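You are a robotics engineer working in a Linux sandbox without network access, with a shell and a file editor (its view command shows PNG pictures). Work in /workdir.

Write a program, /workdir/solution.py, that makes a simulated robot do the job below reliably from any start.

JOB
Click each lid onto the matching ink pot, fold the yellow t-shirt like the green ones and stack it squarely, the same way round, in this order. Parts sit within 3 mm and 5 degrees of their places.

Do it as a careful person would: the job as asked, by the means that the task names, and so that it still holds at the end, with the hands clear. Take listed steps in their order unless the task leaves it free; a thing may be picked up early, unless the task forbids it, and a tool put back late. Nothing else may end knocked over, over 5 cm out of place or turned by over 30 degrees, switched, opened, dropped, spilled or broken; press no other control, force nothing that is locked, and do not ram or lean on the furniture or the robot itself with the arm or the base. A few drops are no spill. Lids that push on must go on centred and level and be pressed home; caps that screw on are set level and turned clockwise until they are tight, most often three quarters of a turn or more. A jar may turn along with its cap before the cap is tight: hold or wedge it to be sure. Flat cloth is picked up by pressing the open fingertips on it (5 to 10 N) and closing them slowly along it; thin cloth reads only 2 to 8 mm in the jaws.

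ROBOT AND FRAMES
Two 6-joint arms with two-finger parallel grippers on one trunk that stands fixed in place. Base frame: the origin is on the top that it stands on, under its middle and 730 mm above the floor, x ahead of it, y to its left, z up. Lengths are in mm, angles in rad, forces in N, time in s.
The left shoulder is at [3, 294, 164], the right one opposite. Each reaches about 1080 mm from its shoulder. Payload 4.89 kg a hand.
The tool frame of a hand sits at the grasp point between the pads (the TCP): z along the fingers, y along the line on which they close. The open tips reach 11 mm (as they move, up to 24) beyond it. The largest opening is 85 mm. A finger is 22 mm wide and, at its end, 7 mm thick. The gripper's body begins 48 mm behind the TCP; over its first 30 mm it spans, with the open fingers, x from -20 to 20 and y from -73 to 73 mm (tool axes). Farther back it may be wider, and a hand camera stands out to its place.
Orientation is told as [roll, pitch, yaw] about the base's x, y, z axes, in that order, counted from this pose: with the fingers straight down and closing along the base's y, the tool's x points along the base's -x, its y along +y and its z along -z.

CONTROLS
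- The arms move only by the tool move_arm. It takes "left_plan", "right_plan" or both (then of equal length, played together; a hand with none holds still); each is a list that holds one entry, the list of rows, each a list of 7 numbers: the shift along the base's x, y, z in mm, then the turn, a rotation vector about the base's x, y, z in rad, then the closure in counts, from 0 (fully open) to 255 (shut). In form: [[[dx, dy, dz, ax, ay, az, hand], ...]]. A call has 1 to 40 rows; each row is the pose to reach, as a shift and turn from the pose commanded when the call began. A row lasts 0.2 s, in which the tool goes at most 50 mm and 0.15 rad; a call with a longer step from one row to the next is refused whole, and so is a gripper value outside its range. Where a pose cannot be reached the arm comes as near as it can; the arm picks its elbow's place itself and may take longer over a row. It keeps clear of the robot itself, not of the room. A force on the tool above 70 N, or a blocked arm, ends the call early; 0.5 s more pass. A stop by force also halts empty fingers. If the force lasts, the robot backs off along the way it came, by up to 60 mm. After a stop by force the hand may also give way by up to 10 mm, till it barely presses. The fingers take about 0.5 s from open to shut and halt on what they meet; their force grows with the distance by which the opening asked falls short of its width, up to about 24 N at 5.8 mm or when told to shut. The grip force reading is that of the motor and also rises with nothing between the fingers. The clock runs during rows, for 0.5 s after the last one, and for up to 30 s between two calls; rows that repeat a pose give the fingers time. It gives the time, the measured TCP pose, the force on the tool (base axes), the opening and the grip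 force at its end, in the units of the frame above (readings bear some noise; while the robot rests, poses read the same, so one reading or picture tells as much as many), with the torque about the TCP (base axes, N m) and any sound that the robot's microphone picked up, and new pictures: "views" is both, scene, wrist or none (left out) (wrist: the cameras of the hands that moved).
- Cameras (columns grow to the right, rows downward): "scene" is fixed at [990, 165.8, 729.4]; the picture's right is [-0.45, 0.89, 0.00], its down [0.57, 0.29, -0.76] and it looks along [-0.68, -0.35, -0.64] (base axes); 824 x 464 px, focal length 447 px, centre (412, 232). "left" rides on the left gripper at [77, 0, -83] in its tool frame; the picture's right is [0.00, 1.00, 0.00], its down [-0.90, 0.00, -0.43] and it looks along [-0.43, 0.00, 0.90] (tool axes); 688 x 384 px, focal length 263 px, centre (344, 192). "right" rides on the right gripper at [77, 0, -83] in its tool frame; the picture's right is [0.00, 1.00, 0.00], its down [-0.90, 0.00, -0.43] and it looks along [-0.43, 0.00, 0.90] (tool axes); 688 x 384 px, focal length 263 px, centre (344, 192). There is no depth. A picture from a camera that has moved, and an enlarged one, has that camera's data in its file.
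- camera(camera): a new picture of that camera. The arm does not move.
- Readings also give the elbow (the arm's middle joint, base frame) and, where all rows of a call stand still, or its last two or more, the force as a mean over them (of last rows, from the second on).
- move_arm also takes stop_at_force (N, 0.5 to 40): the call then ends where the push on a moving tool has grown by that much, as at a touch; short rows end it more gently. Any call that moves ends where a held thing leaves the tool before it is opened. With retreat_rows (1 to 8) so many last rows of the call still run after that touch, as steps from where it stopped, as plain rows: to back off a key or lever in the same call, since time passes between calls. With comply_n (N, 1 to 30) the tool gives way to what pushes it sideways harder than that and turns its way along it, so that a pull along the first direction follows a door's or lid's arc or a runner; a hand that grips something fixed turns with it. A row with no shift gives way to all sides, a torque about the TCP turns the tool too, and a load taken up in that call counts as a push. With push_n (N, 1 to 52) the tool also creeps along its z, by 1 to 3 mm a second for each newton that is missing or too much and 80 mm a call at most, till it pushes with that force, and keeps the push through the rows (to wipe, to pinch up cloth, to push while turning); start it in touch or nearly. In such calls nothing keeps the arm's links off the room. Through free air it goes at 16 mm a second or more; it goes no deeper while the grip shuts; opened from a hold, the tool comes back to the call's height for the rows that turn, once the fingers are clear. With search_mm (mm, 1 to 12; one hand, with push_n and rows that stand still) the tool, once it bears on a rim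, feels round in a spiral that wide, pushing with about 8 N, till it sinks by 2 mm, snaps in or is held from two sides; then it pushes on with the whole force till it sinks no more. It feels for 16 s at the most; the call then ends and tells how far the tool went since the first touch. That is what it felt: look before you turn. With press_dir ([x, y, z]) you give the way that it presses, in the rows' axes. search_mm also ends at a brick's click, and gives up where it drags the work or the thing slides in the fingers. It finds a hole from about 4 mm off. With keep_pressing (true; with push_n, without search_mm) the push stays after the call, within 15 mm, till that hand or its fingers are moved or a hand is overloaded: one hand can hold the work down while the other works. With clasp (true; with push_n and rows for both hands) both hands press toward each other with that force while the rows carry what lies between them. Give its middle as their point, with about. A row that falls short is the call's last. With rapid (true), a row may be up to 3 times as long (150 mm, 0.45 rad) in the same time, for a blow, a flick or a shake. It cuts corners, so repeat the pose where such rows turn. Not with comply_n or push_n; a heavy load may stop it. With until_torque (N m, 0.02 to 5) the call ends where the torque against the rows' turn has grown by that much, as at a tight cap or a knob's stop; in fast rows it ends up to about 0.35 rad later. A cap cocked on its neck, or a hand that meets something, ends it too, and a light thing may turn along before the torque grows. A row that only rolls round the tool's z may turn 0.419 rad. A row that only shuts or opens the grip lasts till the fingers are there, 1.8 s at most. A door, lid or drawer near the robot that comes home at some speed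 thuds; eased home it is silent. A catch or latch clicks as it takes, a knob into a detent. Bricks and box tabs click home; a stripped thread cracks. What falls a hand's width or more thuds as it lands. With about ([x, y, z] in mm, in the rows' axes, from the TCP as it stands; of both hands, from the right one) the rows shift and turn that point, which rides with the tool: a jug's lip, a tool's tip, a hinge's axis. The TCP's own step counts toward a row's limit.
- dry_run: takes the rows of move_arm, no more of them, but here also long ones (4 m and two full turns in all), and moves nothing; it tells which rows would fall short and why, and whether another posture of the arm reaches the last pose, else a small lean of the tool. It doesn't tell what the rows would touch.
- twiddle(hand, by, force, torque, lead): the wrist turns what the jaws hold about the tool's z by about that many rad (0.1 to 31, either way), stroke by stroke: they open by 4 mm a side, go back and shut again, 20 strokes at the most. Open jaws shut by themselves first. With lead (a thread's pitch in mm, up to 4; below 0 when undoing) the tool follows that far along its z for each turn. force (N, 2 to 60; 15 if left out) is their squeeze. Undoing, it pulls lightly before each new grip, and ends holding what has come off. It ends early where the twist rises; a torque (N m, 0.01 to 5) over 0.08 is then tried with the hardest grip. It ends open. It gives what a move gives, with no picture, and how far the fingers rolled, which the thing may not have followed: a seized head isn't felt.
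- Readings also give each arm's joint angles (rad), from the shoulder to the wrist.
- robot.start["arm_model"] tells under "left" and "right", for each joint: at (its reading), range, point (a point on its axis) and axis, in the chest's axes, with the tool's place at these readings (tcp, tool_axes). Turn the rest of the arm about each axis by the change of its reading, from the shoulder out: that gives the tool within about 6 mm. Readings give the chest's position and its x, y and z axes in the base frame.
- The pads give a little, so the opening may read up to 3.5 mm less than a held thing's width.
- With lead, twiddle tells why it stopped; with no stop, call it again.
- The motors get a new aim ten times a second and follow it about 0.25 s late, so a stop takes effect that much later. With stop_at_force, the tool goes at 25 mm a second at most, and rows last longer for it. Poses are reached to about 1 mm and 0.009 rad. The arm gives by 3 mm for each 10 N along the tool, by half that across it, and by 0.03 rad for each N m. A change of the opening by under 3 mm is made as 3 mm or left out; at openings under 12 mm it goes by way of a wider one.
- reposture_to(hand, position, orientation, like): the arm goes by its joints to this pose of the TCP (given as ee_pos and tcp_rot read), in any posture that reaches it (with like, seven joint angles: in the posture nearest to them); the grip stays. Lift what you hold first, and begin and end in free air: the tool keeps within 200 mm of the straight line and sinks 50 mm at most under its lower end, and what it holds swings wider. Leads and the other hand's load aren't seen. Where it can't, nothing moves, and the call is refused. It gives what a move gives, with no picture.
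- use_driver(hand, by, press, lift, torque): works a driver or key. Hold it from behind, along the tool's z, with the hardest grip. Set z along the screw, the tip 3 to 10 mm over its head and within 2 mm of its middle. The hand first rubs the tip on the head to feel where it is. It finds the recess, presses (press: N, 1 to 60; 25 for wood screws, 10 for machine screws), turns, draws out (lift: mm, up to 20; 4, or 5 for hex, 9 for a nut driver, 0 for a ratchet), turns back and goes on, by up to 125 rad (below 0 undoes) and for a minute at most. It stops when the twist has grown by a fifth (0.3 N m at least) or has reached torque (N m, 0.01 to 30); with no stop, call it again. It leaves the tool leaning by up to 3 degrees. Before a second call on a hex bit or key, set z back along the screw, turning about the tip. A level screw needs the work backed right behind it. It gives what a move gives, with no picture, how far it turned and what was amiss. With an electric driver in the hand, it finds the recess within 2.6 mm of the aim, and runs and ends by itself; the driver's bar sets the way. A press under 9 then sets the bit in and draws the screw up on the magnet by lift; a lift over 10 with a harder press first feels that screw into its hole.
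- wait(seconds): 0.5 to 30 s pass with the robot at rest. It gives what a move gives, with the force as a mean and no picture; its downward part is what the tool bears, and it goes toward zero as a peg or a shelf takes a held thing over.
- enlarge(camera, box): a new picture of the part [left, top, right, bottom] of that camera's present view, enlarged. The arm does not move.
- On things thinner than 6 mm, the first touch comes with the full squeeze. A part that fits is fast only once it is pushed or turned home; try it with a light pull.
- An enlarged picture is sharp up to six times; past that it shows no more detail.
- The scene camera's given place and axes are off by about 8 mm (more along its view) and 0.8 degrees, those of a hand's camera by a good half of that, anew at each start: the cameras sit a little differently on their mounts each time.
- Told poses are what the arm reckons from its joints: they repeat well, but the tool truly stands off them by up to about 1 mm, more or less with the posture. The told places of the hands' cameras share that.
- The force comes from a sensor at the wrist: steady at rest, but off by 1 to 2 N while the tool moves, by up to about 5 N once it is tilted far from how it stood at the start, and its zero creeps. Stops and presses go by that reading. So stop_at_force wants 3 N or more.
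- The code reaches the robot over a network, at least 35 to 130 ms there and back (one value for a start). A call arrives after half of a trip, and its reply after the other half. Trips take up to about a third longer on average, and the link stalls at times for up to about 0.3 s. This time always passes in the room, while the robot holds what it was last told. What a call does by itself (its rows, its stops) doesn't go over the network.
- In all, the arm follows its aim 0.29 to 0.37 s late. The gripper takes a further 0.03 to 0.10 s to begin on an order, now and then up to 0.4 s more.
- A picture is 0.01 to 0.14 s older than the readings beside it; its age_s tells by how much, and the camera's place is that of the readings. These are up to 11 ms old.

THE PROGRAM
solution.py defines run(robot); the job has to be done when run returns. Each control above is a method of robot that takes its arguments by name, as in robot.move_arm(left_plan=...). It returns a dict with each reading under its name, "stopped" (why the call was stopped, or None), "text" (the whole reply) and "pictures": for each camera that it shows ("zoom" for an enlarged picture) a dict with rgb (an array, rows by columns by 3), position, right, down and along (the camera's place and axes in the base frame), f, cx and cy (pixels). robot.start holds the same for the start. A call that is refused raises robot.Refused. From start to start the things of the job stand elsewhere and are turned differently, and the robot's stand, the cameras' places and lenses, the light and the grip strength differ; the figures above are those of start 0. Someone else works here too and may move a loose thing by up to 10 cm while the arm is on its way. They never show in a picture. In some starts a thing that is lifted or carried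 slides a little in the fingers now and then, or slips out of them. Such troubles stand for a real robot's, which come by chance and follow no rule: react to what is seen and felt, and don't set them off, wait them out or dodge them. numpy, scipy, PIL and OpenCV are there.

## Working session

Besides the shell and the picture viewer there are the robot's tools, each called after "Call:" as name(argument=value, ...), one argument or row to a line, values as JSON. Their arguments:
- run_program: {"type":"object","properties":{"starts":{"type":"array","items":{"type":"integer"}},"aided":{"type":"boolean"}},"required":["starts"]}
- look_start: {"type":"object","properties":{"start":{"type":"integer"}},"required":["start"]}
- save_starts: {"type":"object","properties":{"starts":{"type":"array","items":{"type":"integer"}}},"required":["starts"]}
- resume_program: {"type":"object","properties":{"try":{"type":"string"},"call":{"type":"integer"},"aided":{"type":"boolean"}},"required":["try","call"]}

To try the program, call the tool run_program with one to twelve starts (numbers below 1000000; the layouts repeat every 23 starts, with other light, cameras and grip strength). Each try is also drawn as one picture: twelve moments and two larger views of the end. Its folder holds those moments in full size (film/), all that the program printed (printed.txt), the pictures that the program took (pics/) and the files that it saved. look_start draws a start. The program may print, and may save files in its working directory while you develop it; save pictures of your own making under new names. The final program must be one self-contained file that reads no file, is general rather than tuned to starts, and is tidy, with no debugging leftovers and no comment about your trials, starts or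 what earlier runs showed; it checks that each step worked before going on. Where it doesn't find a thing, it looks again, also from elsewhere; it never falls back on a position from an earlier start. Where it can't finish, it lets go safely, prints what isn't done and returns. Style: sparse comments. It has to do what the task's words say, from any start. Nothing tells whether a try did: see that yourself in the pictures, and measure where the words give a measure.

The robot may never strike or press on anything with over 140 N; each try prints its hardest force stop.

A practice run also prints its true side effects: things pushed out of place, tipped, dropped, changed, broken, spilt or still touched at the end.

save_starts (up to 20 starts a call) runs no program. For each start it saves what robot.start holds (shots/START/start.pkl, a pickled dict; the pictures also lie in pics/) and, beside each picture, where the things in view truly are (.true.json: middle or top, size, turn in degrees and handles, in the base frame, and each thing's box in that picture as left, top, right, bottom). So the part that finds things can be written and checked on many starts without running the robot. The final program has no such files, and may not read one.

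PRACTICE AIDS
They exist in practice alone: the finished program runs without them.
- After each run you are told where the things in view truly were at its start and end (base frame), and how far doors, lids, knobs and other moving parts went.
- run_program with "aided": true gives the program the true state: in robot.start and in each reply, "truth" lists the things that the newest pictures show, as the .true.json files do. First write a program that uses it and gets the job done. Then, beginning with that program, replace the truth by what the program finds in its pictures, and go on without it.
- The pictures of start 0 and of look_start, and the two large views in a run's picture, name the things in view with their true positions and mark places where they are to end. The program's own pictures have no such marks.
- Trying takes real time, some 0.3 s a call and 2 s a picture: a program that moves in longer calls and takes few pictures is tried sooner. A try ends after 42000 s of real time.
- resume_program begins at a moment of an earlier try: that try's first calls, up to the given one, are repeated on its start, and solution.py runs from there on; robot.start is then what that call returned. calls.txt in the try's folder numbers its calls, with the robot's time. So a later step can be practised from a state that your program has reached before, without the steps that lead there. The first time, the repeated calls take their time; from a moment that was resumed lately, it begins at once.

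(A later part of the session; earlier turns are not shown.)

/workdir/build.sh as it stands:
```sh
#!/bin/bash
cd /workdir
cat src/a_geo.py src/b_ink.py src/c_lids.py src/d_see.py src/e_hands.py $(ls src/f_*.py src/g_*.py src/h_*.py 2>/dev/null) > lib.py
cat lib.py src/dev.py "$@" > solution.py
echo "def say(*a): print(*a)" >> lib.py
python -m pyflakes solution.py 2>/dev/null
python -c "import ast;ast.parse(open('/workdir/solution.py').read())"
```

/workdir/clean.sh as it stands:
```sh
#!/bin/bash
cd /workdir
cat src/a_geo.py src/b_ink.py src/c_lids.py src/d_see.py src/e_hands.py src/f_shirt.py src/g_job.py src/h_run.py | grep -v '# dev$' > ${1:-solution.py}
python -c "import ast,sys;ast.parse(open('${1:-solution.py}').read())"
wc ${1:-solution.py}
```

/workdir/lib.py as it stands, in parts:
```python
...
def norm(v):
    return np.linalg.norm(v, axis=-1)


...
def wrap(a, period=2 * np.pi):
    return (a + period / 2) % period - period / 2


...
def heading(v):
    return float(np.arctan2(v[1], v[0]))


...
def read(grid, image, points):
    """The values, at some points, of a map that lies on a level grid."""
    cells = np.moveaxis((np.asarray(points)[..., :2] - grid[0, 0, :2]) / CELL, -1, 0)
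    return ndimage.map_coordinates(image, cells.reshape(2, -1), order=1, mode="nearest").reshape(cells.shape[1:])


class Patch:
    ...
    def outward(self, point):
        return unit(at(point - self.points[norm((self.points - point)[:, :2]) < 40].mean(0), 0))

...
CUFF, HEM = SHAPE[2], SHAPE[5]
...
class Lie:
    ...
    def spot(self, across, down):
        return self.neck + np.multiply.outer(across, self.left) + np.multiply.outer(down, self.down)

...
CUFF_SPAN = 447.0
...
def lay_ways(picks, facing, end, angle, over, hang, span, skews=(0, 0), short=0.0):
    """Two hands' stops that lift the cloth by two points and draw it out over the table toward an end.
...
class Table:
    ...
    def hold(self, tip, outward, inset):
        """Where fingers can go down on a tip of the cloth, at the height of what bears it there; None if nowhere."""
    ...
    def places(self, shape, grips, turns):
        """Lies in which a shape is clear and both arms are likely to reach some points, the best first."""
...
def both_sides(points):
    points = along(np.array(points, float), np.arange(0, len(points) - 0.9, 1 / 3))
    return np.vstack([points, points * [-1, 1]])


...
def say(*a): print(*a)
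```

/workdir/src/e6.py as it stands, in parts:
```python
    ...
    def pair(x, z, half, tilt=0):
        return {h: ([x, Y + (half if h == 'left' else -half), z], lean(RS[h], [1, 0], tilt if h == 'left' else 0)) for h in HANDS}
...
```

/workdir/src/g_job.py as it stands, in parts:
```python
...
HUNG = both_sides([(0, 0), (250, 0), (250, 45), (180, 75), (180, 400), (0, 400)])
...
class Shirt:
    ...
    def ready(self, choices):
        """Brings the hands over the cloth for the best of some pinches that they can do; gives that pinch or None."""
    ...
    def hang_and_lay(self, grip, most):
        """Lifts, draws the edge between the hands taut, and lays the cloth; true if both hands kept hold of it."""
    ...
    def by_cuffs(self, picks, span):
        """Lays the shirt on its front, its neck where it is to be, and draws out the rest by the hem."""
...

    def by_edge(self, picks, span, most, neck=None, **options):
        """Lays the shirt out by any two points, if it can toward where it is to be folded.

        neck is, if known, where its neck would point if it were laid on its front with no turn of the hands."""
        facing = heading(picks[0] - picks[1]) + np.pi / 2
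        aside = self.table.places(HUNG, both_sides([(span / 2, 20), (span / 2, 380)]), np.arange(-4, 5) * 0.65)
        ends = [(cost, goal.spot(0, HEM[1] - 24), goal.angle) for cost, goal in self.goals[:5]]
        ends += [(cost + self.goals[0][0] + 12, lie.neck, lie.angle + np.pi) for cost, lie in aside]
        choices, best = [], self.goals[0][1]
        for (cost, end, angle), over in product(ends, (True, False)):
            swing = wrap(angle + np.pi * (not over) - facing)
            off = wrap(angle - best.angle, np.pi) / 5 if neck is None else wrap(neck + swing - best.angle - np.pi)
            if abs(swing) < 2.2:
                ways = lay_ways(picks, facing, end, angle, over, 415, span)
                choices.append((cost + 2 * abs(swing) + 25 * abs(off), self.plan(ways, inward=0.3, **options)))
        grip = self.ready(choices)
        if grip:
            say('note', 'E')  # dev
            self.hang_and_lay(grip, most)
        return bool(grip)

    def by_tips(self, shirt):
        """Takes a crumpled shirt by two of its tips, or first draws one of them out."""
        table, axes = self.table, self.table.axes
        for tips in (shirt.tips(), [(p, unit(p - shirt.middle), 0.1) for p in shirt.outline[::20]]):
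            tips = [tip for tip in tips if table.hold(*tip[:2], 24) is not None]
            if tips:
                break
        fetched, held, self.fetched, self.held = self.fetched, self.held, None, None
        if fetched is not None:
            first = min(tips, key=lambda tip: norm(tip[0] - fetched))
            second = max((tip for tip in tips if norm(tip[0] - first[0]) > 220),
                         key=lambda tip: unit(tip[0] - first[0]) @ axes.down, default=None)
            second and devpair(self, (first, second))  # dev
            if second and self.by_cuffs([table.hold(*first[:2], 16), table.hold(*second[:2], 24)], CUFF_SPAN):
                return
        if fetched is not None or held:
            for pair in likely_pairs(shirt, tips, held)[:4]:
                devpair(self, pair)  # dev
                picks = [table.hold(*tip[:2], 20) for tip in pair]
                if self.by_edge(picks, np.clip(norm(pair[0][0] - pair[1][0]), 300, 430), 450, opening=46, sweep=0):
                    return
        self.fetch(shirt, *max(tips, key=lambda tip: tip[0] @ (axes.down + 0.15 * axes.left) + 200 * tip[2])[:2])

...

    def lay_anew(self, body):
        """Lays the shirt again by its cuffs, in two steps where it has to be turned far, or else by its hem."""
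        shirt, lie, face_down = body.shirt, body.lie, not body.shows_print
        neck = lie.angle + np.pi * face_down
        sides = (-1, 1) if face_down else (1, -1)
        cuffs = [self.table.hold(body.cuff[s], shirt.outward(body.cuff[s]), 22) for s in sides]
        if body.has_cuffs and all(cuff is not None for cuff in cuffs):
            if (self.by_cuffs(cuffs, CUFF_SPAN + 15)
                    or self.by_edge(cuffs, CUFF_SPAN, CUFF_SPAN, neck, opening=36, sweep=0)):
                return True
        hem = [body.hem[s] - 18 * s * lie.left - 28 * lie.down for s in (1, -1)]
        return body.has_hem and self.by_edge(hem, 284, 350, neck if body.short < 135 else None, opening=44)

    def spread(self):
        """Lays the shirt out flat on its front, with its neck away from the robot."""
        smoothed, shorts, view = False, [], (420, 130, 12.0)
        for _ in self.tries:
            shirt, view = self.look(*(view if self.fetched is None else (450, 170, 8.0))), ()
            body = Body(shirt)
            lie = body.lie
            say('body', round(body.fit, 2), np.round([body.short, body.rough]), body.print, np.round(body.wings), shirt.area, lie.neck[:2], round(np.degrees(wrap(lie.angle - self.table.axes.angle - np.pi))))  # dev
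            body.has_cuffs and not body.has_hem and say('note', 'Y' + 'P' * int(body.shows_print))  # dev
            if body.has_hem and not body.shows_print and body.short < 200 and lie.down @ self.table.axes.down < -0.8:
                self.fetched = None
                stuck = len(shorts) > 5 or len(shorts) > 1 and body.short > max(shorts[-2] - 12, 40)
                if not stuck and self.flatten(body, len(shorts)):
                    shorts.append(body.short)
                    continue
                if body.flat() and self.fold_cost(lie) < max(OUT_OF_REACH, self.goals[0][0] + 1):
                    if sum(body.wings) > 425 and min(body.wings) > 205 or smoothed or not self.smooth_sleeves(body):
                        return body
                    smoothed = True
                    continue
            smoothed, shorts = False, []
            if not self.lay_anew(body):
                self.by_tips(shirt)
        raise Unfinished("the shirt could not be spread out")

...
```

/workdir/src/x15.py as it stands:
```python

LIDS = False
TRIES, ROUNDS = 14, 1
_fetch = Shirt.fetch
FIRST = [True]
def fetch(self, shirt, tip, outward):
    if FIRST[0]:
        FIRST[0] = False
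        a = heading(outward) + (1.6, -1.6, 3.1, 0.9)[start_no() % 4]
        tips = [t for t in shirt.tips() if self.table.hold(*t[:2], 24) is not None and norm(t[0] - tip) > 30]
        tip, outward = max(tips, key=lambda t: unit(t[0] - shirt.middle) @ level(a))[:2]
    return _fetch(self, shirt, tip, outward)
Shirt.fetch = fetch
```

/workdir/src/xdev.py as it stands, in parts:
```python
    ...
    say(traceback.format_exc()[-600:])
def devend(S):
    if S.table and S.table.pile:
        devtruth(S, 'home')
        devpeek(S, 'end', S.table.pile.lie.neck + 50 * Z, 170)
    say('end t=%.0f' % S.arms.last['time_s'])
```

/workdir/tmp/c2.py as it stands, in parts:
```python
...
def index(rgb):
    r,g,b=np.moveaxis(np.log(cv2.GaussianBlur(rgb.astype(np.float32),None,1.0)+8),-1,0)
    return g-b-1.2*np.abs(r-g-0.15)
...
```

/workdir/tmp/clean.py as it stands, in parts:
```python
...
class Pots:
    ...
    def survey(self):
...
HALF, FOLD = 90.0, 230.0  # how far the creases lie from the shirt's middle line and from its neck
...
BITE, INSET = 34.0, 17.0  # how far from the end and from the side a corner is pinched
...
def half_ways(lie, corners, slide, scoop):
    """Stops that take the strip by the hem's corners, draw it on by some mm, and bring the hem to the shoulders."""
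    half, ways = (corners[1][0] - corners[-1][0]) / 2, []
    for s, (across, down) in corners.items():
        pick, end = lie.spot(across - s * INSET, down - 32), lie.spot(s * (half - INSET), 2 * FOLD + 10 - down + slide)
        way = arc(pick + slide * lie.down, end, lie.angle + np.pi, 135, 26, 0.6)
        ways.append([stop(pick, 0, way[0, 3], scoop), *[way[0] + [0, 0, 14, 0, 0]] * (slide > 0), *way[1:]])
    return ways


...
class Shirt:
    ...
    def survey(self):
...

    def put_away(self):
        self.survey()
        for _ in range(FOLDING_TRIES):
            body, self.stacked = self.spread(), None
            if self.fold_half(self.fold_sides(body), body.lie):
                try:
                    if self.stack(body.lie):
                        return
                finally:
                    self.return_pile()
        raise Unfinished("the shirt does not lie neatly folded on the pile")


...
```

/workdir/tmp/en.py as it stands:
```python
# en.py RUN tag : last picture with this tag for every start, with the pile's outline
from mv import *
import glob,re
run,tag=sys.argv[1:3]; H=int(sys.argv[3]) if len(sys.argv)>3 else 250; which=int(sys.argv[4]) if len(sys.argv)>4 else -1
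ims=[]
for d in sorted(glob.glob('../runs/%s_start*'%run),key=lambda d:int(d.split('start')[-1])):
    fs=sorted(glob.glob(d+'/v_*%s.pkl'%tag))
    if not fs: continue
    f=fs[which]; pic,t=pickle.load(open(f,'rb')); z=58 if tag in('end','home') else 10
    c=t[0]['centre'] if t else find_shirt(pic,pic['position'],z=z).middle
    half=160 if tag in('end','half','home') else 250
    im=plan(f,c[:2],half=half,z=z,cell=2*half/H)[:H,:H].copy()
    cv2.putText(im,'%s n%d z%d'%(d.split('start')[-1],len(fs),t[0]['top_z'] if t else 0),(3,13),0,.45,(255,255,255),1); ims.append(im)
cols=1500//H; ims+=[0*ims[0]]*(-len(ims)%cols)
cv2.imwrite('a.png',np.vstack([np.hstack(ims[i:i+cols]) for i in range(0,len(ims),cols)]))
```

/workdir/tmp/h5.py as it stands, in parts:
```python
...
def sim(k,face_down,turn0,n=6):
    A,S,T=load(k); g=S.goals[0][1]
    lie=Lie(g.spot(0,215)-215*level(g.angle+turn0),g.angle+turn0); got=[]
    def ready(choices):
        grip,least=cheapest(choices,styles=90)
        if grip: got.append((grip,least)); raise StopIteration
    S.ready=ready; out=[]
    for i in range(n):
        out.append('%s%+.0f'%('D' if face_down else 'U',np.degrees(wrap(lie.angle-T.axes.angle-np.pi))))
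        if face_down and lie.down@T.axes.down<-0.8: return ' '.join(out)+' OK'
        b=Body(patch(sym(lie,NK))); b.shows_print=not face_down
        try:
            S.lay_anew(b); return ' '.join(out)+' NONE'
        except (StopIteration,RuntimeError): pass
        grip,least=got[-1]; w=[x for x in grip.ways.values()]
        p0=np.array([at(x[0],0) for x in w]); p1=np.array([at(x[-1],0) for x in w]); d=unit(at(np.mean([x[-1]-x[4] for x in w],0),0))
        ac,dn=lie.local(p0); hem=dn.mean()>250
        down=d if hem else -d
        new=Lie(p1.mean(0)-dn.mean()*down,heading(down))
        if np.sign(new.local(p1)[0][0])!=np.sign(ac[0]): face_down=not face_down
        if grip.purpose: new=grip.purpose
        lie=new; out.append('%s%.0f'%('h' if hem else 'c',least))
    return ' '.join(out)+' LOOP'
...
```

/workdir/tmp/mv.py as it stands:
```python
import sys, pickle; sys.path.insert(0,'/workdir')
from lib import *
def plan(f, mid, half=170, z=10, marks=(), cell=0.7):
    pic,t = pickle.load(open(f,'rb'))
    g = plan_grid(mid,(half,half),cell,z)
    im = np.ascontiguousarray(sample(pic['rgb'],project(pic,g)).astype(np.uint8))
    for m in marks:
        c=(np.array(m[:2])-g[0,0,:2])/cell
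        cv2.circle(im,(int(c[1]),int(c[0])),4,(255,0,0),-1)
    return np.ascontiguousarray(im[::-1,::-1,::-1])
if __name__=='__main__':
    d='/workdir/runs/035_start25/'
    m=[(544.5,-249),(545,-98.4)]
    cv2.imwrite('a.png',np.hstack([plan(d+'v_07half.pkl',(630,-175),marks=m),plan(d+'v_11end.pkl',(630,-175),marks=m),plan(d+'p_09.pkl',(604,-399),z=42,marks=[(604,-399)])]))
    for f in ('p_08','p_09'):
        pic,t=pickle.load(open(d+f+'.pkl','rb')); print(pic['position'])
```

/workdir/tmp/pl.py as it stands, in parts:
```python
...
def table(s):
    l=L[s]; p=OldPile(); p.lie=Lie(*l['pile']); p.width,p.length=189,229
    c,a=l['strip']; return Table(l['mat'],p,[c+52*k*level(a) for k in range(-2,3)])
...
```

```bash
cd /workdir && python - <<'EOF'
p='src/g_job.py'; s=open(p).read()
a=s.index("    def by_edge("); b=s.index("    def by_tips(")
s=s[:a]+'''    def lay_choices(self, picks, span, most, neck=None, **options):
        """Ways to lay the shirt out by any two points, if it can be done toward where it is to be folded.

        neck is, if known, where its neck would point if it were laid on its front with no turn of the hands."""
        facing = heading(picks[0] - picks[1]) + np.pi / 2
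        aside = self.table.places(HUNG, both_sides([(span / 2, 20), (span / 2, 380)]), np.arange(-4, 5) * 0.65)
        ends = [(cost, goal.spot(0, HEM[1] - 24), goal.angle) for cost, goal in self.goals[:5]]
        ends += [(cost + self.goals[0][0] + 12, lie.neck, lie.angle + np.pi) for cost, lie in aside]
        choices, best = [], self.goals[0][1]
        for (cost, end, angle), over, short in product(ends, (True, False), (0, 110)):
            swing = wrap(angle + np.pi * (not over) - facing)
            off = wrap(angle - best.angle, np.pi) / 5 if neck is None else wrap(neck + swing - best.angle - np.pi)
            if abs(swing) < 2.2:
                plan = self.plan(lay_ways(picks, facing, end, angle, over, 415, span, short=short), inward=0.3, **options)
                choices.append((cost + 2 * abs(swing) + 25 * abs(off) + short / 8, plan, most))
        return choices

    def lay(self, choices):
        grip = self.ready(choices)
        if grip:
            say('note', 'E')  # dev
            self.hang_and_lay(grip, grip.purpose)
        return bool(grip)

'''+s[b:]
s=s.replace('''                if self.by_edge(picks, np.clip(norm(pair[0][0] - pair[1][0]), 300, 430), 450, opening=46, sweep=0):
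''','''                span = np.clip(norm(pair[0][0] - pair[1][0]), 300, 430)
                if self.lay(self.lay_choices(picks, span, 450, opening=46, sweep=0)):
''')
a=s.index("    def lay_anew("); b=s.index("    def spread(")
s=s[:a]+'''    def lay_anew(self, body, hem_first):
        """Lays the shirt again by its cuffs or by its hem, or takes it part of the way where it has to be turned far."""
        shirt, lie, face_down = body.shirt, body.lie, not body.shows_print
        neck, choices = lie.angle + np.pi * face_down, []
        if body.has_hem:
            hem = [body.hem[s] - 18 * s * lie.left - 28 * lie.down for s in (1, -1)]
            choices = self.lay_choices(hem, 284, 350, neck if body.short < 135 or body.has_cuffs else None, opening=44)
            if hem_first and self.lay(choices):
                return True
        sides = (-1, 1) if face_down else (1, -1)
        cuffs = [self.table.hold(body.cuff[s], shirt.outward(body.cuff[s]), 22) for s in sides]
        if body.has_cuffs and all(cuff is not None for cuff in cuffs):
            if self.by_cuffs(cuffs, CUFF_SPAN + 15):
                return True
            choices += self.lay_choices(cuffs, CUFF_SPAN, CUFF_SPAN, neck, opening=36, sweep=0)
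        return self.lay(choices)

'''+s[b:]
s=s.replace('''        smoothed, shorts, view = False, [], (420, 130, 12.0)
''','''        smoothed, hem_first, shorts, view = False, False, [], (420, 130, 12.0)
''')
s=s.replace('''            smoothed, shorts = False, []
            if not self.lay_anew(body):
''','''            smoothed, hem_first, shorts = False, bool(shorts) and not hem_first, []
            if not self.lay_anew(body, hem_first):
''')
open(p,'w').write(s)
EOF
./build.sh src/xdev.py; cd tmp; (timeout 560 python h5.py "range(0,23,2)" > o1.txt 2>&1 &) ; timeout 560 python h5.py "range(1,23,2)"; sleep 15; cat o1.txt
```

```text
Traceback (most recent call last):
  File "/workdir/tmp/h5.py", line 38, in <module>
    t=time.time(); print(k,sim(k,False,0.0),'t%.0f'%(time.time()-t),flush=True)
                           ~~~^^^^^^^^^^^^^
  File "/workdir/tmp/h5.py", line 25, in sim
    S.lay_anew(b); return ' '.join(out)+' NONE'
    ~~~~~~~~~~^^^
TypeError: Shirt.lay_anew() missing 1 required positional argument: 'hem_first'
20 U-7 c71 D-68 c19 D+0 OK t5Traceback (most recent call last):
  File "/workdir/tmp/h5.py", line 38, in <module>
    t=time.time(); print(k,sim(k,False,0.0),'t%.0f'%(time.time()-t),flush=True)
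                           ~~~^^^^^^^^^^^^^
  File "/workdir/tmp/h5.py", line 25, in sim
    S.lay_anew(b); return ' '.join(out)+' NONE'
    ~~~~~~~~~~^^^
TypeError: Shirt.lay_anew() missing 1 required positional argument: 'hem_first'
```

```bash
cd /workdir/tmp; pkill -f h5.py; sed -i 's/S.lay_anew(b)/S.lay_anew(b,False)/; s/if grip.purpose: new/if isinstance(grip.purpose,Lie): new/' h5.py; timeout 560 python h5.py "range(0,23,2)" > o1.txt 2>&1 & cd /workdir/tmp; timeout 560 python h5.py "range(1,23,2)"; wait; cat o1.txt
```

```text
1 U+0 h67 U+112 c11 D+0 OK t4
3 U-7 c96 D-143 h53 U+149 h22 D-7 OK t28
5 U+0 h59 U+112 c10 D-7 OK t5
7 U-7 c85 U+68 c9 D+0 OK t12
9 U+0 h64 U+112 c12 D+0 OK t6
11 U+0 c68 D-68 c17 D+0 OK t6
13 U+0 h82 D+112 c20 D+0 OK t41
15 U+7 h58 U+112 c10 D+0 OK t7
17 U+0 h64 U+112 c12 D+0 OK t9
19 U+0 h68 U+112 c12 D+0 OK t3
21 U+0 h63 U+112 c12 D+7 OK t5
0 U-14 c93 D-143 h53 U+149 h21 D-14 OK t32
2 U+0 h67 U+112 c9 D+0 OK t4
4 U+0 h61 U+112 c10 D+0 OK t5
6 U+0 h61 U+112 c10 D+0 OK t4
8 U+0 h83 U+74 c12 D+0 OK t13
10 U-14 c93 D-143 h54 U+149 h22 D-14 OK t32
12 U+0 h66 U+112 c11 D+0 OK t3
14 U+0 h63 U+112 c16 D-7 OK t7
16 U+0 h52 U+112 c6 D+0 OK t5
18 U+0 h61 U+112 c11 D-7 OK t5
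20 U-7 c71 D-68 c19 D+0 OK t6
22 U+0 h64 U+112 c11 D+0 OK t8
```

```bash
cd /workdir/tmp; cat > h6.py <<'EOF'
import sys; a=sys.argv[1]; sys.argv=sys.argv[:1]
from h5 import *
for k in eval(a):
    for fd,t0 in ((True,3.1),(True,-1.85),(True,1.85),(True,2.5),(False,-1.2),(False,0.65),(False,-0.65)):
        t=time.time(); print(k,sim(k,fd,t0,5),'t%.0f'%(time.time()-t),flush=True)
EOF
timeout 570 python h6.py "[0,4,8,12]" > o1.txt 2>&1 & cd /workdir/tmp; timeout 570 python h6.py "[3,7,13,17]"; wait; cat o1.txt
```

```text
3 D+171 h97 U-14 c97 D-143 h53 U+149 h22 D-7 OK t32
3 D-113 c19 D-7 OK t2
3 D+99 c17 D-7 OK t1
3 D+136 c69 D+7 OK t2
3 U-76 c19 D-7 OK t1
3 U+30 NONE t4
3 U-44 c73 D+7 OK t18
7 D+171 h88 D-112 c13 D+0 OK t8
7 D-113 c14 D+7 OK t5
7 D+99 c9 D+0 OK t1
7 D+136 c17 D+7 OK t11
7 U-76 c13 D+0 OK t15
7 U+30 h86 D-112 c13 D+0 OK t12
7 U-44 c86 U+68 c9 D+0 OK t11
13 D+178 h82 D+112 c20 D+0 OK t35
13 D-106 c23 D+0 OK t6
13 D+106 c11 D+0 OK t1
13 D+143 c91 D-143 h84 D+112 c20 D+0 OK t56
13 U-69 c20 D+0 OK t23
13 U+37 h70 U+149 c11 D+0 OK t10
13 U-37 h80 D+112 c20 D+0 OK t58
17 D+178 h64 U+112 c12 D+0 OK t5
17 D-106 c18 D+0 OK t5
17 D+106 c13 D+7 OK t5
17 D+143 c85 D-106 h44 U+149 c11 D+0 OK t21
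17 U-69 c20 D+0 OK t26
17 U+37 h49 U+149 c11 D+0 OK t5
17 U-37 h78 D+112 c17 D+0 OK t39
0 D+164 h95 U-7 c93 D-143 h53 U+149 h21 D-14 OK t34
0 D-120 c17 D-14 OK t2
0 D+92 c16 D-14 OK t1
0 D+129 c30 D+0 OK t4
0 U-83 c20 D-7 OK t5
0 U+23 c92 D-143 h53 U+149 h21 D-14 OK t28
0 U-51 c32 D+0 OK t7
4 D+178 h61 U+112 c10 D+0 OK t5
4 D-106 c21 D+0 OK t5
4 D+106 c9 D+0 OK t1
4 D+143 c85 D-106 h40 U+149 c12 D+0 OK t30
4 U-69 c18 D+0 OK t32
4 U+37 h50 U+149 c9 D+0 OK t6
4 U-37 h80 U+74 c11 D+7 OK t22
8 D+178 h83 U+74 c12 D+0 OK t8
8 D-106 c18 D+0 OK t5
8 D+106 c12 D+0 OK t4
8 D+143 c88 D-143 h82 U+74 c12 D+0 OK t24
8 U-69 c19 D+0 OK t25
8 U+37 h51 U+149 c10 D+0 OK t5
8 U-37 h85 U+74 c12 D+0 OK t22
12 D+178 h64 U+112 c11 D+0 OK t3
12 D-106 c12 D+0 OK t1
12 D+106 c10 D+0 OK t1
12 D+143 c91 D-143 h62 U+112 c11 D+0 OK t22
12 U-69 c16 D+0 OK t12
12 U+37 c25 D-14 OK t9
12 U-37 h80 D+112 c15 D+0 OK t39
```

```bash
cd /workdir/tmp; python en.py 054 side; cp a.png m1.png; python en.py 054 half; cp a.png m2.png; python -c "
import cv2,numpy as np
cv2.imwrite('a.png',np.vstack([cv2.imread('m1.png'),cv2.imread('m2.png')]))"
```

```text
(no output)
```

View /workdir/tmp/a.png

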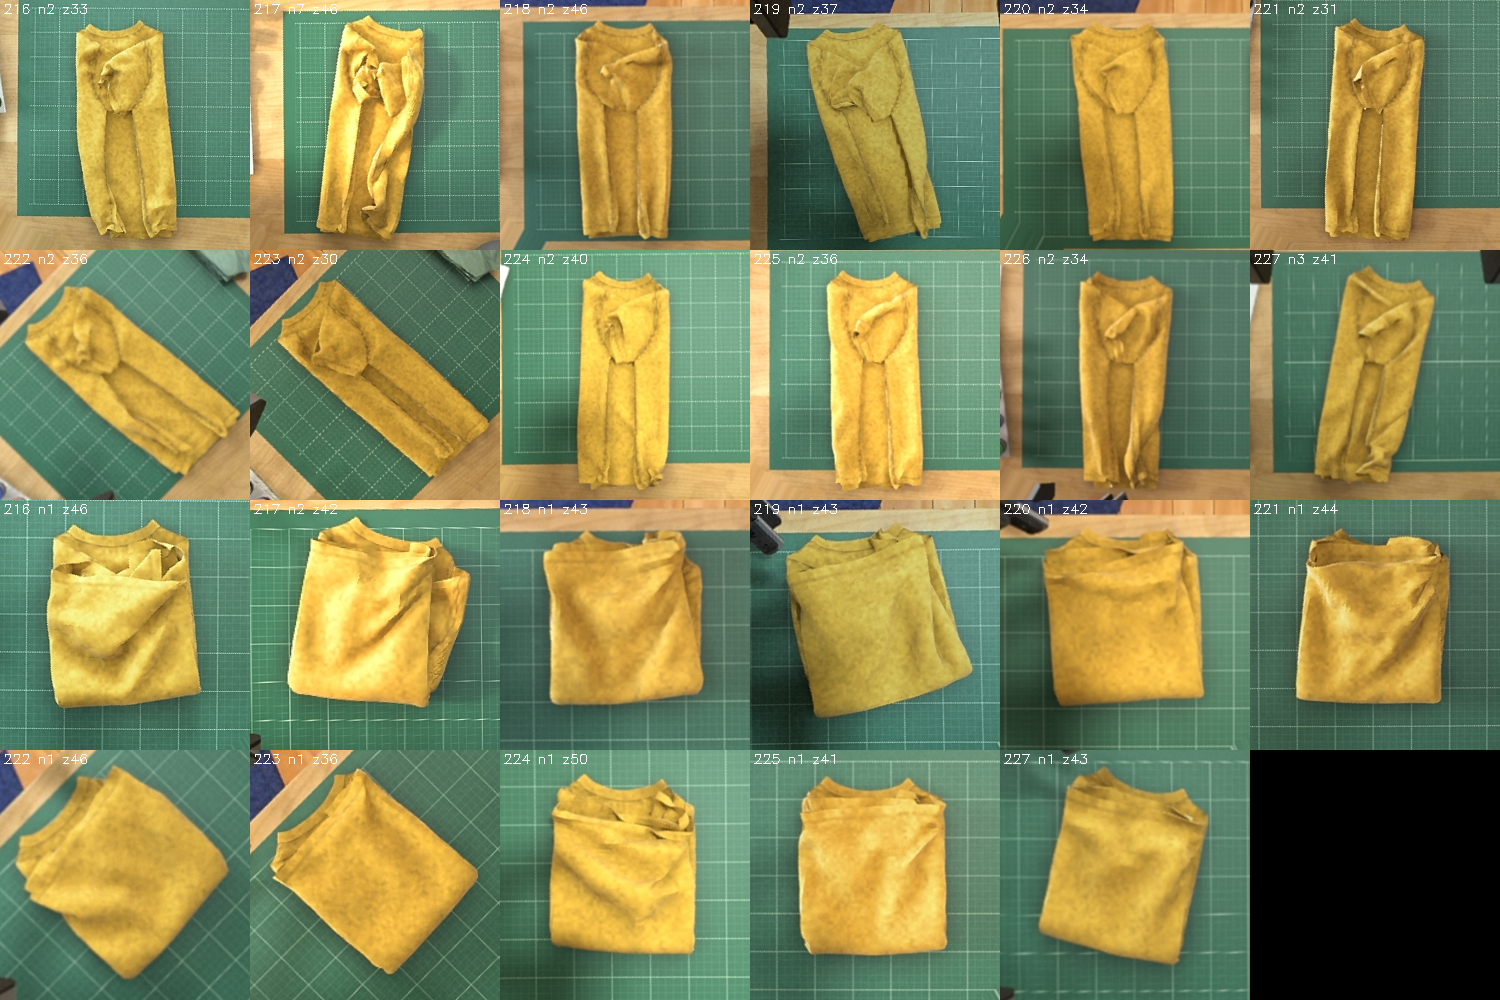

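```bash
cd /workdir && python - <<'EOF'
p='src/f_shirt.py'; s=open(p).read()
s=s.replace("""        pick, end = lie.spot(across - s * INSET, down - 32), lie.spot(s * (half - INSET), 2 * FOLD + 10 - down + slide)
""","""        pick = lie.spot(across - s * INSET, down - 32)
        end = lie.spot(4 + s * (half - INSET), 2 * FOLD + 10 - down + slide)
""")
open(p,'w').write(s)
p='src/xdev.py'; s=open(p).read()
s=s.replace("def devend(S):\n","""import sys as _sys
COV = set()
def _line(code, n):
    if code.co_filename == _line.__code__.co_filename: COV.add(n)
    return _sys.monitoring.DISABLE
try:
    _sys.monitoring.use_tool_id(1, 'cov'); _sys.monitoring.register_callback(1, _sys.monitoring.events.LINE, _line); _sys.monitoring.set_events(1, _sys.monitoring.events.LINE)
except Exception as e:
    say('no coverage', e)
def devend(S):
    open('cov.txt', 'w').write(' '.join(map(str, sorted(COV))))
""")
open(p,'w').write(s)
p='src/x15.py'; s=open(p).read()
s=s.replace("TRIES, ROUNDS = 14, 1","SPREADING_TRIES = 11")
s+='''
def put_away(self):
    self.survey()
    self.spread()
Shirt.put_away = put_away
'''
open(p,'w').write(s)
EOF
./build.sh src/xdev.py src/x15.py; ./clean.sh tmp/clean.py; python tmp/lint.py tmp/clean.py; python tmp/sig.py tmp/clean.py; awk 'length>120' tmp/clean.py
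```

```text
  2470  16919 126861 tmp/clean.py
unused globals ['LEANS', 'run']
unused attrs set() unused methods set()
long 2
order? 395 hand <- other | free_way(other, self.aim[other], (p[0], r[0]), self.angles(hand))
order? 2044 lie <- goal | self.draw_back(goal, goal, hem, min(260.0, HEM[1] + 90 - below.mean()), 100)
BAD 1220 read(grid) ["missing a required argument: 'image'"]
order? 2261 goal <- lie | self.draw_on(lie, lie, shirt, 40, apart=width - 36)
odd attrs [', x, x_scale=[1, 1, 1, 0.05, 0.05], max_nfev=25).x', 're.findall', 'rng.random', 'rng.uniform', 'robot.start', 'self.robot.camera', 'self.robot.dry_run', 'self.robot.enlarge', 'self.robot.move_arm', "ze), loss='soft_l1', x_scale='jac', max_nfev=30).x"]
                plan = self.plan(lay_ways(picks, facing, end, angle, over, 415, span, short=short), inward=0.3, **options)
        """Lays the shirt again by its cuffs or by its hem, or takes it part of the way where it has to be turned far."""
```

```bash
cd /workdir && python - <<'EOF'
p='src/g_job.py'; s=open(p).read()
s=s.replace("""                plan = self.plan(lay_ways(picks, facing, end, angle, over, 415, span, short=short), inward=0.3, **options)
                choices.append((cost + 2 * abs(swing) + 25 * abs(off) + short / 8, plan, most))
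""","""                ways = lay_ways(picks, facing, end, angle, over, 415, span, short=short)
                choices.append((cost + 2 * abs(swing) + 25 * abs(off) + short / 8,
                                self.plan(ways, inward=0.3, **options), most))
""")
s=s.replace('"""Lays the shirt again by its cuffs or by its hem, or takes it part of the way where it has to be turned far."""','"""Lays the shirt again by its cuffs or by its hem; one that has to be turned far gets part of the way."""')
open(p,'w').write(s)
EOF
./build.sh src/xdev.py src/x15.py; ./clean.sh tmp/clean.py; python tmp/lint.py tmp/clean.py
```

```text
  2471  16917 126886 tmp/clean.py
unused globals ['LEANS', 'run']
unused attrs set() unused methods set()
long 0
```

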